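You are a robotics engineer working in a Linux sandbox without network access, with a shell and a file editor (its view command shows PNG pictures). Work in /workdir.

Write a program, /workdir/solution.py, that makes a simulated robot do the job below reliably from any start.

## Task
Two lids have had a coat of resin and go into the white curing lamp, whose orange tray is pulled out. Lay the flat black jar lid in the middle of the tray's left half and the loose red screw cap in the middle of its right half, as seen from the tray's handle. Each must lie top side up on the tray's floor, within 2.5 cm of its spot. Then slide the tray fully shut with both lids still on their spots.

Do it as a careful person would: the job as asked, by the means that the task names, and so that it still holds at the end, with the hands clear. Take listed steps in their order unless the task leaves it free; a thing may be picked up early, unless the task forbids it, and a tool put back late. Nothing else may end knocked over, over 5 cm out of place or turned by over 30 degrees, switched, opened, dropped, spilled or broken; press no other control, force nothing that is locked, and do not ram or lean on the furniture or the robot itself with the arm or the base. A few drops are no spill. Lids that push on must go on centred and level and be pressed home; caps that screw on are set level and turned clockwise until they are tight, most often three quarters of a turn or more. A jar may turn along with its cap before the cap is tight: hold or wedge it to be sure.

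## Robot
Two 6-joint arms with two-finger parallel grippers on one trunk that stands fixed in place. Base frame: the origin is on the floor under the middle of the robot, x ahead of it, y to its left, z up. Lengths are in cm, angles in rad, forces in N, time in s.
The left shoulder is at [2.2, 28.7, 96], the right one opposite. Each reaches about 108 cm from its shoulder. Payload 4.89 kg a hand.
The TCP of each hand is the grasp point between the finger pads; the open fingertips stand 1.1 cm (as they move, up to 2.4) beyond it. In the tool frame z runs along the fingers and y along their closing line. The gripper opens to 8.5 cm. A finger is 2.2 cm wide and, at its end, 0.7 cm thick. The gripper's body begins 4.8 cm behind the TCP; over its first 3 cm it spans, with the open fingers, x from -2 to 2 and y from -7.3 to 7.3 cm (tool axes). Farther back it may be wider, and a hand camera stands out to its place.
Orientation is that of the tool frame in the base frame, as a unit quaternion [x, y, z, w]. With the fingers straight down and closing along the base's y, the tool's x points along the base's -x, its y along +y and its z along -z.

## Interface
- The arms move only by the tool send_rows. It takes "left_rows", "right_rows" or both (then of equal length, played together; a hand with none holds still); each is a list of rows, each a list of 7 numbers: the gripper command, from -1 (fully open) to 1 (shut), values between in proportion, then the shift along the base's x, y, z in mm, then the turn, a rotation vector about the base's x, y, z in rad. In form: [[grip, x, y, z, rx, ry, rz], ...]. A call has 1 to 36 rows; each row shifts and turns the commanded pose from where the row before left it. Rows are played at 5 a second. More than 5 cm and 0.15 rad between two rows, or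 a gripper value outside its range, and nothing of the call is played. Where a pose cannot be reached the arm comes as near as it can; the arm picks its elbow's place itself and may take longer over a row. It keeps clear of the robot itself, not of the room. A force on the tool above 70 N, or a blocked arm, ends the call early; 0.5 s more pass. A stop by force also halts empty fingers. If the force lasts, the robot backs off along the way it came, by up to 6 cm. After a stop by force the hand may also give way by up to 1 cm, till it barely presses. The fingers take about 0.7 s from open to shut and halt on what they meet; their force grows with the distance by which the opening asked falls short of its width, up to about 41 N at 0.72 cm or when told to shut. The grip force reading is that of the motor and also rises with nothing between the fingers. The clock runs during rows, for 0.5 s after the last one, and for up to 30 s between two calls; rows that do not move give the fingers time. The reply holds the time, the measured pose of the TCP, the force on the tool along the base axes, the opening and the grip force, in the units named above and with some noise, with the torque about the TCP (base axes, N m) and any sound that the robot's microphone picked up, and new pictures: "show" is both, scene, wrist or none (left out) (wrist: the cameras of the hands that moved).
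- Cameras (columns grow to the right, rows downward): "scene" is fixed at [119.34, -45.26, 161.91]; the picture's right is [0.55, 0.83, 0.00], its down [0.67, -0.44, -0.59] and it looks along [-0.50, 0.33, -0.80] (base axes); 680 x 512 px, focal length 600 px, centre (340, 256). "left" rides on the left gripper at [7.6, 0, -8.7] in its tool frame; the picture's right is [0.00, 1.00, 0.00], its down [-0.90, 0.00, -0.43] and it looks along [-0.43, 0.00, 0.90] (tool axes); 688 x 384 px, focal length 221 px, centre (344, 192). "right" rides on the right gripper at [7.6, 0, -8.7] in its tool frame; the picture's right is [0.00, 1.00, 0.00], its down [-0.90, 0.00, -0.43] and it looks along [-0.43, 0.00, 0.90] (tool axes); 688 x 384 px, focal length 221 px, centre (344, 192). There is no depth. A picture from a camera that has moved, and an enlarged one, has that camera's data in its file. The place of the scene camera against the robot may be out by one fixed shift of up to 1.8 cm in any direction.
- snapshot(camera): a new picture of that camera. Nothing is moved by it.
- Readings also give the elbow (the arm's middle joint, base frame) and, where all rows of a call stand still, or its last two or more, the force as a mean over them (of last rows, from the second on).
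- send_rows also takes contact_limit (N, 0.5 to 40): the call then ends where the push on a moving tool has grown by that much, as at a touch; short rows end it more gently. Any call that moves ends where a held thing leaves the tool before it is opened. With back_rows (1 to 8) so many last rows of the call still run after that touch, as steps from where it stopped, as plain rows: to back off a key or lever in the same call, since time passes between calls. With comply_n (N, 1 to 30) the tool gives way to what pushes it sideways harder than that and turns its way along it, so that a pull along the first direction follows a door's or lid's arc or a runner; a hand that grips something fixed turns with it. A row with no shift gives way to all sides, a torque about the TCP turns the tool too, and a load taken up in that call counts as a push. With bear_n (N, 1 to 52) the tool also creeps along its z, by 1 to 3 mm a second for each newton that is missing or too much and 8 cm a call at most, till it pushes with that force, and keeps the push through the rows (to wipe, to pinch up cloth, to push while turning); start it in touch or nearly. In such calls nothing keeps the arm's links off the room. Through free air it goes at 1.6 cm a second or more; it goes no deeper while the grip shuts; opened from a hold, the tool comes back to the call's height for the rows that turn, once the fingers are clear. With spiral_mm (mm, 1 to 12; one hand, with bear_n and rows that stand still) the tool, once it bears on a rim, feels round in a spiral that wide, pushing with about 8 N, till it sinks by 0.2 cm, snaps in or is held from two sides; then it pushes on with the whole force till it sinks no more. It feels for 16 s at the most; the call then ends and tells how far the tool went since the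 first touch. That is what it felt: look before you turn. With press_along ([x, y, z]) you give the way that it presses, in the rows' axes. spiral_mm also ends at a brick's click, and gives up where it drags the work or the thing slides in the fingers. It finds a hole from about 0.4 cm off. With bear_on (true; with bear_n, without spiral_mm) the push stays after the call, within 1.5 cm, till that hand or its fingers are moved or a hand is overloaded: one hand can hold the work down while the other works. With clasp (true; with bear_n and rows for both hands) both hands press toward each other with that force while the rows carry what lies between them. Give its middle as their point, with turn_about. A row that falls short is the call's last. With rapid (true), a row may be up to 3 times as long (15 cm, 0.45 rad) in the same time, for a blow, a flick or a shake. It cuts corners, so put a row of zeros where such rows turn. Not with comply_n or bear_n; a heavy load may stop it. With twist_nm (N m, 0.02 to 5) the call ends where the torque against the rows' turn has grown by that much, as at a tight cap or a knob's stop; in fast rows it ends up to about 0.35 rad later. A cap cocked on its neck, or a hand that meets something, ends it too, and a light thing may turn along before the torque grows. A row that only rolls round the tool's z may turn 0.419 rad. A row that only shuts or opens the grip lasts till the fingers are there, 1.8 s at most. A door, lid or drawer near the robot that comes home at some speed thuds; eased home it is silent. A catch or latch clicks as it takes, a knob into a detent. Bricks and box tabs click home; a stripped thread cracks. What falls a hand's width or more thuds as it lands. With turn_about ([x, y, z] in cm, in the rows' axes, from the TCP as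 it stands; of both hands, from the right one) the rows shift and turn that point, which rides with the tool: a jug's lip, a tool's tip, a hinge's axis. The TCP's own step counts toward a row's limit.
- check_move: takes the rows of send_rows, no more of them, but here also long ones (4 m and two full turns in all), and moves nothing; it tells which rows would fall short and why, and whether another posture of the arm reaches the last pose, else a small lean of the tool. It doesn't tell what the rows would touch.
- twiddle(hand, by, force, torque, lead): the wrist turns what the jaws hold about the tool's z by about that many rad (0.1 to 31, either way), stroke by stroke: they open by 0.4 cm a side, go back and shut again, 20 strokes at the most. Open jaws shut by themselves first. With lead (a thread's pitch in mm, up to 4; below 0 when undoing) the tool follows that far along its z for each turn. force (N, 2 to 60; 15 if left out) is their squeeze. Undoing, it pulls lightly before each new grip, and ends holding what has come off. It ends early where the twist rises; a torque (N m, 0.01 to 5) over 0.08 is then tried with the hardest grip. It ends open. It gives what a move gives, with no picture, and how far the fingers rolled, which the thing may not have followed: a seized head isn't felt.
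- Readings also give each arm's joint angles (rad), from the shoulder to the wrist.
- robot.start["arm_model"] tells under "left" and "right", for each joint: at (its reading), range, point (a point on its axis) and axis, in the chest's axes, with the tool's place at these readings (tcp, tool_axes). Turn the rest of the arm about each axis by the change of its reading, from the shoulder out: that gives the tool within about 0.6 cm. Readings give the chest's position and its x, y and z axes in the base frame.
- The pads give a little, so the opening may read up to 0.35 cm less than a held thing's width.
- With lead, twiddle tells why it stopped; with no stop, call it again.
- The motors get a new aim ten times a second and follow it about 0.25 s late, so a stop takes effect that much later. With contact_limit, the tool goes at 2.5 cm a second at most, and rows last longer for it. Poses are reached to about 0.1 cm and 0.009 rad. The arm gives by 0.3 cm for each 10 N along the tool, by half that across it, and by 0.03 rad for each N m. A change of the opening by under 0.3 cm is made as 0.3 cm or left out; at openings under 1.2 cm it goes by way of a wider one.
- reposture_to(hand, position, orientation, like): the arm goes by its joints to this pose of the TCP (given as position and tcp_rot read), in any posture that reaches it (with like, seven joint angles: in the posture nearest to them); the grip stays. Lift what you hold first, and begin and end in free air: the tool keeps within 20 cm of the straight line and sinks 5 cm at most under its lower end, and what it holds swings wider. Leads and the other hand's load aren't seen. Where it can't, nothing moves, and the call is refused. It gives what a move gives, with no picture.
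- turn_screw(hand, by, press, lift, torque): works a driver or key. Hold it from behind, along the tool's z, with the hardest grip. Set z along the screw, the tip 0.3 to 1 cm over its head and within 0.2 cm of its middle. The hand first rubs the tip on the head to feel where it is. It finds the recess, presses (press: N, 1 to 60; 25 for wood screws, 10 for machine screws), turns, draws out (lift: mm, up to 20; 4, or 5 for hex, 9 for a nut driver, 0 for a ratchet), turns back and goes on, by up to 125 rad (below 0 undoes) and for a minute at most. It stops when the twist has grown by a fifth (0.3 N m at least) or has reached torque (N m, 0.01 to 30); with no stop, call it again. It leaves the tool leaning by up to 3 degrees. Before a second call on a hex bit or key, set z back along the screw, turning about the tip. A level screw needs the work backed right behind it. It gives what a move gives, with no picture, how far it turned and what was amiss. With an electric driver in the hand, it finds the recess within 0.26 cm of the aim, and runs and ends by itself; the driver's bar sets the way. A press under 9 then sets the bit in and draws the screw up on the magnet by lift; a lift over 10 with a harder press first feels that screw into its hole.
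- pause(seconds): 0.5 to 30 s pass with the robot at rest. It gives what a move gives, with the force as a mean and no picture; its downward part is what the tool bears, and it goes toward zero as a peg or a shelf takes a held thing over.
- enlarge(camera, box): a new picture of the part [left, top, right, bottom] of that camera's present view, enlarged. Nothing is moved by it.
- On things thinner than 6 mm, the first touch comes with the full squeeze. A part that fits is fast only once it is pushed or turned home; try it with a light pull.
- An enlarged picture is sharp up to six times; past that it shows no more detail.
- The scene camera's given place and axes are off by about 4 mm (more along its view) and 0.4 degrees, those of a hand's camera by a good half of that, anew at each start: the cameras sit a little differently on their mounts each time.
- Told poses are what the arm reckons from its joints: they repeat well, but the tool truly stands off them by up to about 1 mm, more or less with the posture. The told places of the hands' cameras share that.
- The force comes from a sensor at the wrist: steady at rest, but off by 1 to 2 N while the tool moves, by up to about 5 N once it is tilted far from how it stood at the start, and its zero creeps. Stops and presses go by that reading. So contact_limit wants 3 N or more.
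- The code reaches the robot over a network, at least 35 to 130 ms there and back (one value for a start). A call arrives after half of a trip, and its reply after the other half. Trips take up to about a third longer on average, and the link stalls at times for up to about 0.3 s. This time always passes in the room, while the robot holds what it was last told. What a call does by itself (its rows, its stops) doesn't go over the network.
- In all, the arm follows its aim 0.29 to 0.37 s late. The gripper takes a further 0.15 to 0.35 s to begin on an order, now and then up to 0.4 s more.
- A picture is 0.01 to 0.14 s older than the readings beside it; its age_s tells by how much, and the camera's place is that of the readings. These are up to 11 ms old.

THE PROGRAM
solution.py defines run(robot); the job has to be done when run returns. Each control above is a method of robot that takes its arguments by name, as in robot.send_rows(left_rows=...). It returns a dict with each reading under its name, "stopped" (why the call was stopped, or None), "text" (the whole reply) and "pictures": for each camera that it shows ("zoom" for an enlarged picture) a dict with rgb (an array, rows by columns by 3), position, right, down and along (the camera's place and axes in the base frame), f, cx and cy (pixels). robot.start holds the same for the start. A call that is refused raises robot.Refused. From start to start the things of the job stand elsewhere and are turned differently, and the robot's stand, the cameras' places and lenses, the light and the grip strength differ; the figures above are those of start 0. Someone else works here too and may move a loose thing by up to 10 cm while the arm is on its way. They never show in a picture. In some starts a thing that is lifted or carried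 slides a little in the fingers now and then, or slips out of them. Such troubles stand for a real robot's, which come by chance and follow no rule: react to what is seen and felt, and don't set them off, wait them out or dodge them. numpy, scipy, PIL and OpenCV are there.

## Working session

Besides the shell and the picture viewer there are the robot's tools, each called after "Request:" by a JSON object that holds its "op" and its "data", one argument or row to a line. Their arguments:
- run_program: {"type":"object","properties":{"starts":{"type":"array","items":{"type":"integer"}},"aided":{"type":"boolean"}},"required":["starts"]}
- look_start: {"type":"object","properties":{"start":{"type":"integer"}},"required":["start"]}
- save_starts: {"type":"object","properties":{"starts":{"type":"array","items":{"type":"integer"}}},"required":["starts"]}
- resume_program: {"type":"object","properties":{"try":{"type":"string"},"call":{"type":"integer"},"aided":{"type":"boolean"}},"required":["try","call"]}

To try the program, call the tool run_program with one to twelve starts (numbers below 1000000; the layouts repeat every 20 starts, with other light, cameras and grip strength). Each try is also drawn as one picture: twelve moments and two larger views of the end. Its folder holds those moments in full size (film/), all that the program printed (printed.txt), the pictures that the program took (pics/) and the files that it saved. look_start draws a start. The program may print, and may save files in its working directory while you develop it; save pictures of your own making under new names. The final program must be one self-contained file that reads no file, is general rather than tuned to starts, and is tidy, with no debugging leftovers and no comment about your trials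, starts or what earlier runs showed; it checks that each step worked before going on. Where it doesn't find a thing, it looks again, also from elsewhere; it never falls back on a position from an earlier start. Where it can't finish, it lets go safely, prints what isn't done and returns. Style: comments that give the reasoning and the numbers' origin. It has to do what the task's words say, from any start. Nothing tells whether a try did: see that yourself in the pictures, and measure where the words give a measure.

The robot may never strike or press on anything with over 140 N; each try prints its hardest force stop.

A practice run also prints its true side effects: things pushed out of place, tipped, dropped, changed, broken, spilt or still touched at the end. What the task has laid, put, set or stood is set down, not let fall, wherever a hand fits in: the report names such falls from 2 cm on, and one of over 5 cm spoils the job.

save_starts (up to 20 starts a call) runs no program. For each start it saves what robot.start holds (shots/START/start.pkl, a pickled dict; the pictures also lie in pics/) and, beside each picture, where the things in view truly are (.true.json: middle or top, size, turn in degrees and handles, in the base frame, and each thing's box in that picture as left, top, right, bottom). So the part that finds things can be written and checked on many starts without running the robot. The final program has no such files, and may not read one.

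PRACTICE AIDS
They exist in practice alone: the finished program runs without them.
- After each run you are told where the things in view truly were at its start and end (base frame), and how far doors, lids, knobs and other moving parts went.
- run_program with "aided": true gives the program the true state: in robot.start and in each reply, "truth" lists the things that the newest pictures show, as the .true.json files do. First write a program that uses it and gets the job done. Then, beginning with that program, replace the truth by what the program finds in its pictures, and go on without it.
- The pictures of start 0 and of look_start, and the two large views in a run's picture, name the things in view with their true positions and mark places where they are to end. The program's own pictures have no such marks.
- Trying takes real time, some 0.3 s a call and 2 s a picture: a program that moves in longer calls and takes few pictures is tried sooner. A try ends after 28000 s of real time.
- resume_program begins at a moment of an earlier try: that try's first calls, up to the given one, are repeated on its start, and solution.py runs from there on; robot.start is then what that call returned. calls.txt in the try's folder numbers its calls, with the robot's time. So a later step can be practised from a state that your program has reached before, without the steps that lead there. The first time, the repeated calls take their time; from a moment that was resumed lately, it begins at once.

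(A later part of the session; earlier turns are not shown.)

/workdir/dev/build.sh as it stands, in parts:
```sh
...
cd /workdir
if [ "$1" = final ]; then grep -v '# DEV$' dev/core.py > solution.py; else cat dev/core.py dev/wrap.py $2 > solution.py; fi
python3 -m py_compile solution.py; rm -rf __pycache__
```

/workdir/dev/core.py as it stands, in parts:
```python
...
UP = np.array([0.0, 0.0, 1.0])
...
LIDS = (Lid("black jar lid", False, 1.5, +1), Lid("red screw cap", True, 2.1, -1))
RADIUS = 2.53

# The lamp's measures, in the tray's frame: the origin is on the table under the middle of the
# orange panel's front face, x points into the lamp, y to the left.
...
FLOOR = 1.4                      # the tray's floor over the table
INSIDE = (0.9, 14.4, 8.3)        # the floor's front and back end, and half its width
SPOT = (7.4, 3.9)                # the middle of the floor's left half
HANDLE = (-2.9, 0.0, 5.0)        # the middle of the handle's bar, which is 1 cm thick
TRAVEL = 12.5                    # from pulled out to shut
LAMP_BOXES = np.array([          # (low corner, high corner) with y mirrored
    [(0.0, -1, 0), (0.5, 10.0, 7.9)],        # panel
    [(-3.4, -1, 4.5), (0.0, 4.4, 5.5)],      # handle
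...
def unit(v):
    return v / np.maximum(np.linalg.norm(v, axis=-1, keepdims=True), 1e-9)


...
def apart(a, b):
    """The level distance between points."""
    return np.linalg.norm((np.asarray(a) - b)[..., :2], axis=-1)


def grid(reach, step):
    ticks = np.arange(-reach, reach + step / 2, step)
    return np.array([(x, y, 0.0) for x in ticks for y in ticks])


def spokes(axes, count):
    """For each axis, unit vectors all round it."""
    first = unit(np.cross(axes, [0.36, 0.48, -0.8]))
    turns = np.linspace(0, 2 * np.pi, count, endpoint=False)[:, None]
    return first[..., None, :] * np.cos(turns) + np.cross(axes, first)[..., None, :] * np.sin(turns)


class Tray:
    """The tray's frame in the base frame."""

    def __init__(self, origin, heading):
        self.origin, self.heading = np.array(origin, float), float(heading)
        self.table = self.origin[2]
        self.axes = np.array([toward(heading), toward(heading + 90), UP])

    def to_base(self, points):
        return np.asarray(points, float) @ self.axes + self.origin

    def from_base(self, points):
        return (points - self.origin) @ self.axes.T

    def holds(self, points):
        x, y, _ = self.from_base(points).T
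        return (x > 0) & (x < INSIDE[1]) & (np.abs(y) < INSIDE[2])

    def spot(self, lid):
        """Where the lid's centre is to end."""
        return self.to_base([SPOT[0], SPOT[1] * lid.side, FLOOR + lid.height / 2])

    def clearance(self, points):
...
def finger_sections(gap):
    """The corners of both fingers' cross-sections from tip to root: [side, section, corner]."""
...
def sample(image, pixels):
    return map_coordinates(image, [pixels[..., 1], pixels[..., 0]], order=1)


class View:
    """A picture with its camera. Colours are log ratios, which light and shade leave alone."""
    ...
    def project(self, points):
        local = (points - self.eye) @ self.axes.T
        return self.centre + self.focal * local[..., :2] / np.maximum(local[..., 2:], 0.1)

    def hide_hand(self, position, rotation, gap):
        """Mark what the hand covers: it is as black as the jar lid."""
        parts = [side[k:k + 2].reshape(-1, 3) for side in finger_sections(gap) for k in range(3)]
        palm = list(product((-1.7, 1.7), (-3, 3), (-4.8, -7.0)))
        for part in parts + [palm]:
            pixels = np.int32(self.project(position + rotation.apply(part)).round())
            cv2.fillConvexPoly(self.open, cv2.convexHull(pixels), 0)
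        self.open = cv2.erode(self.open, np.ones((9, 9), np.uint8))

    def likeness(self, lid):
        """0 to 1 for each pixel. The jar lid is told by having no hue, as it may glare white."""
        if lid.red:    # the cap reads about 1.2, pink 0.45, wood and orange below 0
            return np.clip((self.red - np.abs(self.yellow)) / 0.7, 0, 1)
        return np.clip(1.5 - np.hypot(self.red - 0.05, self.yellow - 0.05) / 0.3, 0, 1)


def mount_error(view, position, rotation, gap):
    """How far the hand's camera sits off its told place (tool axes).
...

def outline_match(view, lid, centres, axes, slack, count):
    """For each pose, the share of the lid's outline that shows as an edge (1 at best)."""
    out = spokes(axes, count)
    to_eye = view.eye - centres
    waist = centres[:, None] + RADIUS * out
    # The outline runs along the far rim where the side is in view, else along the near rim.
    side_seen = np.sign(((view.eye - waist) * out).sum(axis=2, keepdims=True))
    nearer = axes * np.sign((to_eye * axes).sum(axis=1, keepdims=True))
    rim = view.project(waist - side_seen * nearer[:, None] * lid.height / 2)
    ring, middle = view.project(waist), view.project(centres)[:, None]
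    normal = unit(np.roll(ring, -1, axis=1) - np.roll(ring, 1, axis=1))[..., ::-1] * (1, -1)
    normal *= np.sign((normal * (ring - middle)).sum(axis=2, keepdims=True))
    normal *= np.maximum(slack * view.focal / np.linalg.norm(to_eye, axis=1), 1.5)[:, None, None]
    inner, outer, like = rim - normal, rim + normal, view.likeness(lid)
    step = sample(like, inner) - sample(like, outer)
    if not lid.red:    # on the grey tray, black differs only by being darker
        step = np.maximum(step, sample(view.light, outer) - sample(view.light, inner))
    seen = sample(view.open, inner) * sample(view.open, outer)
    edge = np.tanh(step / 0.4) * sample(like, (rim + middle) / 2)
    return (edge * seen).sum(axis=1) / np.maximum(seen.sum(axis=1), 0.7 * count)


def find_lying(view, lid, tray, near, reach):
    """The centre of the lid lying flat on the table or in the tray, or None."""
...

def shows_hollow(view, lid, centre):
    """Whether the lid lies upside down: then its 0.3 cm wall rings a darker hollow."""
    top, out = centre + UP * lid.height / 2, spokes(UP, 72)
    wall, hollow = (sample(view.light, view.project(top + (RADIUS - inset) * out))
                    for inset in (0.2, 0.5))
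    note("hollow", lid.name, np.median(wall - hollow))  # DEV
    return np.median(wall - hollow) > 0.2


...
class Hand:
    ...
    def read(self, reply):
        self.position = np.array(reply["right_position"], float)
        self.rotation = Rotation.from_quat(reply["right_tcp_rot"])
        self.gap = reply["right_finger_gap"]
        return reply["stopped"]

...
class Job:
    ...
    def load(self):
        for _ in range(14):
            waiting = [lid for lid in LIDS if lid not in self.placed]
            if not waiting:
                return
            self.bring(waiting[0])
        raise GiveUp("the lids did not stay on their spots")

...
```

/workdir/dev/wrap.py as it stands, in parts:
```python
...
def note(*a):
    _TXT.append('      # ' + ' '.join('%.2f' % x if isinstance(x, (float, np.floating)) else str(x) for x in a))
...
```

View /workdir/dev/a.png

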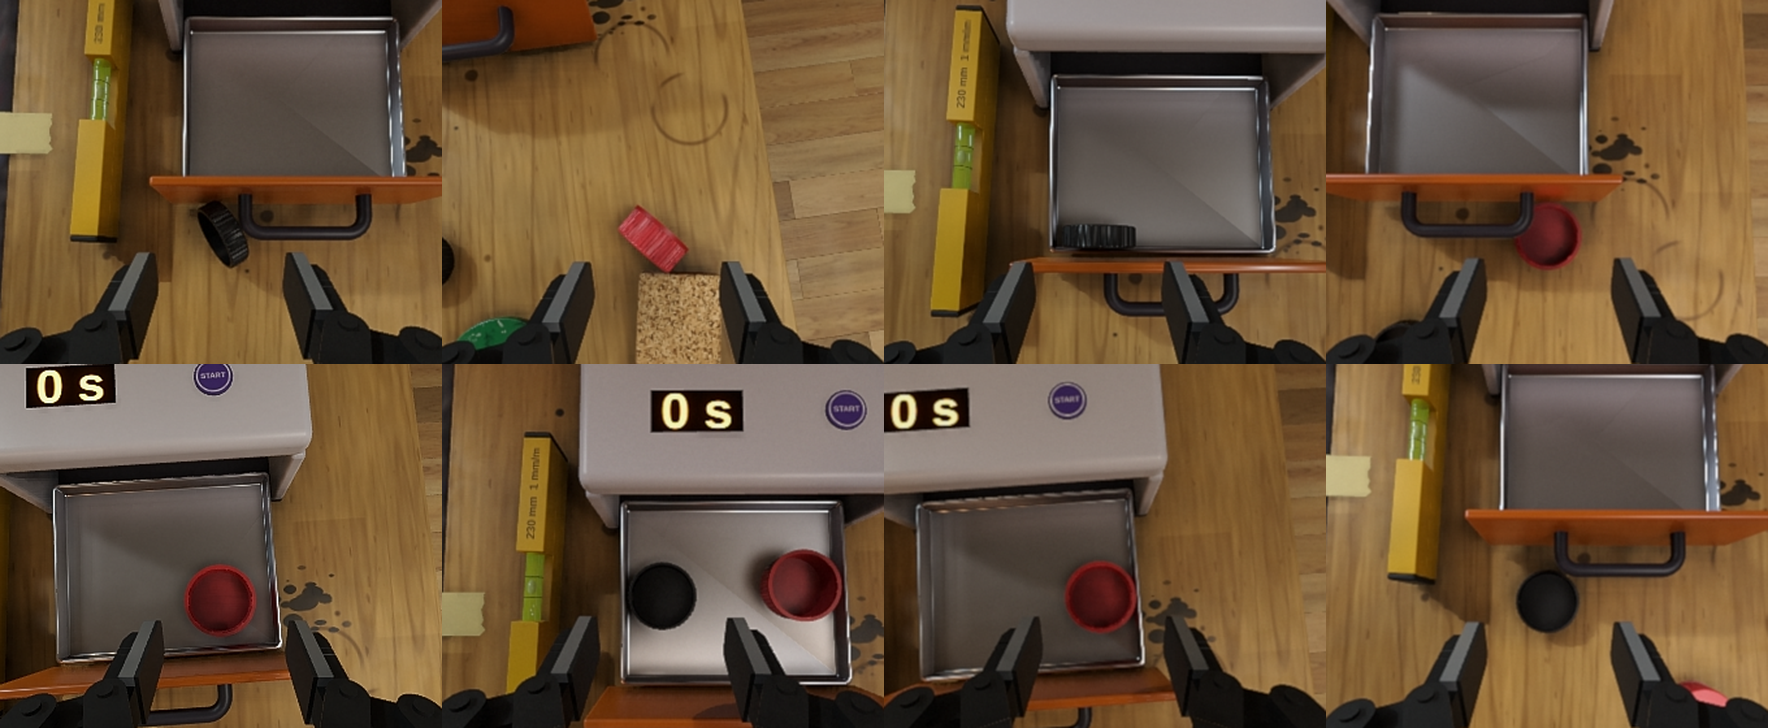

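```bash
cd /workdir && cat dev/data.py && nproc && cat > dev/t11.py <<'E'
import sys,glob,pickle
sys.path.insert(0,'dev')
import core; from core import *
from multiprocessing import Pool
np.set_printoptions(precision=2,suppress=True,linewidth=200)
N=dict(zip(LIDS,('jar lid','resin canister cap')))
def do(d):
    out=[];last=[]
    core.note=lambda *a:last.append(a)
    L=pickle.load(open(d+'/log.pkl','rb'))
    for k,(tag,r) in enumerate(L):
        if 'right' not in r['pictures']: continue
        T={t['name']:t for t in r['truth']}
        hand=(np.array(r['right_position']),Rotation.from_quat(r['right_tcp_rot']),r['right_finger_gap'])
        if k==0: m=mount_error(View(r['pictures']['right']),*hand)
        v=View(r['pictures']['right'],hand[1].apply(m));v.hide_hand(*hand)
        tray=Tray(np.array(T['curing lamp drawer']['handles'][0])-HANDLE,0)
        for lid in LIDS:
            c=np.array(T[N[lid]]['centre']);last.clear()
            find_lying(v,lid,tray,v.eye,30)
            if not last: continue
            _,_,b,s=last[0]
            shows_hollow(v,lid,b)
            out.append((d[-2:],k,lid.name[:3],tray.from_base(c),T[N[lid]]['tilt'],float(apart(c,v.eye)),v.eye[2]-78,tray.from_base(b),float(apart(b,c)),s,last[1][2]))
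    return out
if __name__=='__main__':
    O=sum(Pool(4).map(do,sorted(glob.glob('runs/'+sys.argv[1]))),[])
    pickle.dump(O,open('/tmp/O.pkl','wb'))
    f=lambda o:print(*[round(float(x),2) if isinstance(x,(float,np.floating)) else x for x in o])
    print('false'); [f(o) for o in sorted([o for o in O if o[8]>3],key=lambda o:-o[9])[:12]]
    print('tilted'); [f(o) for o in O if o[8]<=3 and 8<o[4]<172][:0]
    G=[o for o in O if o[8]<=3 and not 8<o[4]<172]
    print('low, near'); [f(o) for o in sorted([o for o in G if o[5]<6],key=lambda o:o[9])[:8]]
    print('missed'); [f(o) for o in O if o[8]>3 and o[5]<6 and not 8<o[4]<172]
    print('err'); [f(o) for o in sorted([o for o in G if o[5]<6],key=lambda o:-o[8])[:4]]
    for n in('bla','red'):
        for up in(0,1): print(n,up,np.sort([o[10] for o in G if o[2]==n and (o[4]>90)==up and o[5]<6 and o[6]<27]))
E
python3 dev/t11.py '008*'
```

```text
import pickle,glob,numpy as np
from scipy.spatial.transform import Rotation
def items(pat):
    for f in sorted(glob.glob(f'/workdir/runs/{pat}/log.pkl')):
        L=pickle.load(open(f,'rb'));T={}
        for tag,r in L:
            T.update({t['name']:t for t in r.get('truth',[])})
            if 'right' in r.get('pictures',{}) and 'right_position' in r:
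                yield f.split('/')[-2],tag,r,dict(T),(np.array(r['right_position']),Rotation.from_quat(r['right_tcp_rot']),r['right_finger_gap'])
2
false
35 2 bla [-17.    7.    0.7] 0 10.73 24.74 [19.03  6.53  0.75] 36.03 0.74 0.02
28 2 bla [-17.    7.    0.7] 0 10.41 24.75 [19.18  6.49  0.75] 36.18 0.73 0.01
27 2 bla [-17.    7.    0.7] 0 10.79 24.74 [19.39 -6.45  0.75] 38.8 0.71 -0.01
33 2 bla [-17.    7.    0.7] 0 11.01 24.79 [18.88 -6.7   0.75] 38.41 0.71 0.03
31 2 bla [-17.    7.    0.7] 0 10.46 25.3 [18.92  6.62  0.75] 35.92 0.69 0.02
20 2 bla [-17.    7.    0.7] 0 10.88 24.94 [19.34  6.44  0.75] 36.35 0.68 -0.0
28 36 bla [-2.9  5.6  2.6] 104 0.99 24.39 [17.86  6.84  0.75] 20.8 0.61 0.0
31 12 bla [-14.6   9.2   0.7] 0 11.79 35.73 [10.09 26.69  0.75] 30.26 0.58 0.0
28 10 bla [-17.    7.    0.7] 0 12.0 35.22 [10.18 26.79  0.75] 33.62 0.57 0.0
35 20 bla [-12.5   5.9   0.7] 180 8.07 35.17 [10.27 26.46  0.75] 30.68 0.56 -0.01
27 16 bla [-12.    9.3   0.7] 0 10.51 35.34 [10.54 26.53  0.75] 28.38 0.56 0.0
33 10 bla [-17.    7.    0.7] 0 12.48 35.09 [10.18 26.92  0.75] 33.7 0.56 -0.0
tilted
28 35 bla [-2.9  5.6  2.6] 104 6.95 35.19 [-2.11  4.98  0.75] 1.01 0.55 0.01
33 13 red [-17.8 -12.1   2.5] 90 0.99 24.27 [-18.5  -11.35   1.05] 1.03 0.39 0.03
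33 25 red [-18.  -12.1   2.5] 90 25.41 24.27 [-18.24 -14.3    1.05] 2.21 0.47 0.01
33 27 red [-18.  -12.1   2.5] 90 19.1 24.25 [-18.4  -13.09   1.05] 1.07 0.58 -0.01
low, near
35 35 red [-3.1 -5.5  1. ] 180 0.79 24.44 [-3.13 -5.54  1.05] 0.05 0.86 0.14
31 7 red [ 6.2 -5.6  2.5] 180 1.07 24.89 [ 6.09 -5.53  2.45] 0.13 0.87 0.24
27 19 bla [7.3 5.4 2.2] 180 0.97 24.4 [7.28 5.25 2.15] 0.15 0.92 0.13
33 23 bla [6.7 5.3 2.2] 0 0.67 24.26 [6.68 5.74 2.15] 0.44 0.94 0.06
27 7 red [ 8.  -4.8  2.5] 180 0.91 24.56 [ 7.99 -4.81  2.45] 0.01 0.94 0.22
28 33 bla [-9.1  5.3  0.7] 180 5.54 35.24 [-9.18  5.37  0.75] 0.11 0.95 0.27
35 25 red [ 7.1 -4.3  2.5] 180 0.73 24.42 [ 7.03 -4.31  2.45] 0.07 0.95 0.28
20 19 red [ 4.7 -4.1  2.5] 180 0.9 24.79 [ 4.66 -4.1   2.45] 0.04 0.96 0.12
missed
err
33 23 bla [6.7 5.3 2.2] 0 0.67 24.26 [6.68 5.74 2.15] 0.44 0.94 0.06
33 15 bla [7.  3.9 2.2] 0 0.67 24.26 [6.89 4.13 2.15] 0.25 0.98 0.04
33 5 red [-10.8  -8.3   1. ] 0 0.8 24.31 [-10.93  -8.1    1.05] 0.24 0.99 -0.0
33 9 red [-6.  -7.7  1. ] 180 0.85 24.21 [-6.1  -7.49  1.05] 0.23 0.99 0.21
bla 0 [-0.03 -0.01 -0.01  0.    0.01  0.02  0.02  0.02  0.03  0.03  0.04  0.04  0.04  0.05  0.05  0.06  0.06  0.06  0.07  0.07]
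bla 1 [-0.03  0.05  0.1   0.11  0.12  0.12  0.13  0.13  0.14  0.14  0.15  0.16  0.18  0.18  0.19  0.19  0.23  0.24  0.25  0.28  0.3 ]
red 0 [-0.01 -0.01 -0.01 -0.   -0.   -0.    0.02  0.02  0.02  0.03  0.03  0.03]
red 1 [0.12 0.14 0.14 0.16 0.18 0.19 0.2  0.21 0.21 0.21 0.22 0.24 0.24 0.24 0.25 0.26 0.28 0.32]
```

```bash
cd /workdir && cp dev/core.py dev/core_v1.py && python3 - <<'E'
s=open('dev/core.py').read()
def rep(a,b,n=1):
    global s
    assert s.count(a)>=1,a
    s=s.replace(a,b)
def between(a,b,new):
    global s
    i=s.index(a);j=s.index(b,i) if b else len(s)
    s=s[:i]+new+s[j:]

rep('''TRAVEL = 12.5                    # from pulled out to shut
''','''TRAVEL = 12.5                    # from pulled out to shut
FORECOURT = (-13.0, 0.0, 0.0)    # as near to the handle as the open hand can stand crosswise
''')
between('    def holds(self, points):','    def spot(self','''    def holds(self, points):
        x, y, _ = self.from_base(points).T
        return (x > 0) & (x < INSIDE[0]) & (np.abs(y) < INSIDE[1])

    def roof(self):
        return self.to_base(list(product((13.0, 29.0), (-10.0, 10.0), (7.5, 9.6))))

''')
rep("INSIDE = (0.9, 14.4, 8.3)        # the floor's front and back end, and half its width","INSIDE = (14.4, 8.3)             # the floor's back end, and half its width")
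between('    def hide_hand(','    def likeness','''    def hide(self, corners):
        """Mark what a solid covers, and 4 px round it, as telling nothing."""
        hull = cv2.convexHull(np.int32(self.project(corners).round()))
        cv2.fillConvexPoly(self.open, hull, 0)
        cv2.polylines(self.open, [hull], True, 0, 9)

    def hide_hand(self, position, rotation, gap):
        """The hand is as black as the jar lid."""
        parts = [side[k:k + 2].reshape(-1, 3) for side in finger_sections(gap) for k in range(3)]
        palm = list(product((-1.7, 1.7), (-3, 3), (-4.8, -7.0)))
        for part in parts + [palm]:
            self.hide(position + rotation.apply(part))

''')
between('def outline_match(','def shows_hollow','''def outline_match(view, lid, centres, axis, slack, count):
    """For each centre, the share of the lid's outline that shows as an edge (1 at best)."""
    out, to_eye = spokes(axis, count), view.eye - centres
    waist = centres[:, None] + RADIUS * out
    # The outline runs along the far rim where the side is in view, else along the near rim.
    side_seen = np.sign(((view.eye - waist) * out).sum(axis=2, keepdims=True))
    nearer = axis * np.sign(to_eye @ axis)[:, None, None]
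    rim = view.project(waist - side_seen * nearer * lid.height / 2)
    ring, middle = view.project(waist), view.project(centres)[:, None]
    normal = unit(np.roll(ring, -1, axis=1) - np.roll(ring, 1, axis=1))[..., ::-1] * (1, -1)
    normal *= np.sign((normal * (ring - middle)).sum(axis=2, keepdims=True))
    normal *= np.maximum(slack * view.focal / np.linalg.norm(to_eye, axis=1), 1.5)[:, None, None]
    inner, outer, like = rim - normal, rim + normal, view.likeness(lid)
    step = sample(like, inner) - sample(like, outer)
    if not lid.red:    # on the grey tray, black differs only by being darker
        step = np.maximum(step, sample(view.light, outer) - sample(view.light, inner))
    seen = sample(view.open, inner) * sample(view.open, outer)
    edge = np.tanh(step / 0.4) * sample(like, (rim + middle) / 2)
    return (edge * seen).sum(axis=1) / np.maximum(seen.sum(axis=1), 0.7 * count)


def fit_lid(view, lid, tray, near, reach, axis):
    """The likeliest place for the lid with this axis, resting on the table or in the tray."""
    best, rest = np.array(near, float), RADIUS * np.hypot(*axis[:2]) + lid.height / 2 * axis[2]
    for span, step, slack, count in ((reach, 0.4, 0.45, 16), (0.4, 0.05, 0.2, 48)):
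        centres = best + grid(span, step)
        centres[:, 2] = tray.table + FLOOR * tray.holds(centres) + rest
        centres = centres[sample(view.likeness(lid) * view.open, view.project(centres)) > 0.4]
        if not len(centres):
            return Sighting(0.0, best, axis)
        best = centres[outline_match(view, lid, centres, axis, slack, count).argmax()]
    return Sighting(outline_match(view, lid, best[None], axis, 0.3, 48)[0], best, axis)


def find_lid(view, lid, tray, near, reach, axes=(UP,)):
    """The lid, or None. A lid matches to over 0.8, other dark or red shapes to under 0.6."""
    best = max((fit_lid(view, lid, tray, near, reach, axis) for axis in axes),
               key=lambda sighting: sighting.match)
    note("find", lid.name, tray.from_base(best.centre), best.match, best.axis if len(axes) > 1 else "")  # DEV
    return best if best.match > 0.7 else None


''')
between('def spokes(','class Tray','''def spokes(axis, count):
    """Unit vectors all round an axis."""
    first = unit(np.cross(axis, [0.36, 0.48, -0.8]))    # any direction that no axis here has
    turns = np.linspace(0, 2 * np.pi, count, endpoint=False)[:, None]
    return first * np.cos(turns) + np.cross(axis, first) * np.sin(turns)


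''')
rep('''RADIUS = 2.53
''','''RADIUS = 2.53
Sighting = namedtuple("Sighting", "match centre axis")
''')
open('dev/core.py','w').write(s)
E
cat > dev/t12.py <<'E'
import sys,glob,pickle,time
sys.path.insert(0,'dev')
import core; from core import *
np.set_printoptions(precision=2,suppress=True,linewidth=200)
N=dict(zip(LIDS,('jar lid','resin canister cap')))
core.note=print
def views(d,ks):
    L=pickle.load(open(d+'/log.pkl','rb'))
    for k in [0]+list(ks):
        tag,r=L[k]
        T={t['name']:t for t in r['truth']}
        hand=(np.array(r['right_position']),Rotation.from_quat(r['right_tcp_rot']),r['right_finger_gap'])
        if k==0: m=mount_error(View(r['pictures']['right']),*hand);continue
        v=View(r['pictures']['right'],hand[1].apply(m));v.hide_hand(*hand)
        tray=Tray(np.array(T['curing lamp drawer']['handles'][0])-HANDLE,0);v.hide(tray.roof())
        yield v,tray,T
if __name__=='__main__':
  AX=unit(np.vstack([spokes(UP,24)+UP*r for r in (0.05,0.5,1.4)]))
  for s,ks,lid in [(28,(35,36),LIDS[0]),(33,(12,13,27),LIDS[1]),(33,(28,29),LIDS[0])]:
    for v,tray,T in views(f'runs/008_start{s}',ks):
        t=time.time();c=np.array(T[N[lid]]['centre']);print('true',tray.from_base(c),end=' ')
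        find_lid(v,lid,tray,v.eye,25,AX);print('   ',round(time.time()-t,1),end=' ')
        v.hide(c+np.array(list(product((-3,3),repeat=3))));find_lid(v,lid,tray,v.eye,25,AX)
E
python3 dev/t12.py
```

```text
true [-2.9  5.6  2.6] find black jar lid [-2.91  5.58  2.56] 0.9086687 [-0.39  0.92  0.05]
    3.9 find black jar lid [12.24 23.83  2.6 ] 0.723073 [0.11 0.89 0.45]
true [-2.9  5.6  2.6] find black jar lid [-2.99  5.74  2.56] 0.7901924 [-0.62  0.79  0.05]
    4.5 find black jar lid [15.01  9.69  2.56] 0.72280884 [-0.39  0.92  0.05]
true [-17.8 -12.1   2.5] find red screw cap [-6.63 -0.07 35.12] 0.0 [-0.8   0.6   0.05]
    0.7 find red screw cap [-6.63 -0.07 35.12] 0.0 [-0.8   0.6   0.05]
true [-17.8 -12.1   2.5] find red screw cap [-17.8  -12.1    2.58] 0.98084116 [ 0.62 -0.79  0.05]
    1.4 find red screw cap [0.75 5.2  4.13] 0.04311816 [-0.55  0.7   0.45]
true [-18.  -12.1   2.5] find red screw cap [-18.   -11.99   2.58] 0.98490494 [-0.62  0.79  0.05]
    1.4 find red screw cap [-1.05 -3.44  2.58] 0.080815084 [-0.12 -0.99  0.05]
true [1.8 4.8 3.9] find black jar lid [2.45 6.05 4.  ] 0.75824356 [ 0.89 -0.11  0.45]
    3.5 find black jar lid [-14.8  24.    2.6] 0.71077144 [0.11 0.89 0.45]
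true [1.8 4.8 3.9] find black jar lid [1.57 4.87 3.96] 0.9170728 [-0.99  0.12  0.05]
    3.2 find black jar lid [15.17  7.02  2.6 ] 0.7186345 [ 0.83 -0.33  0.45]
```

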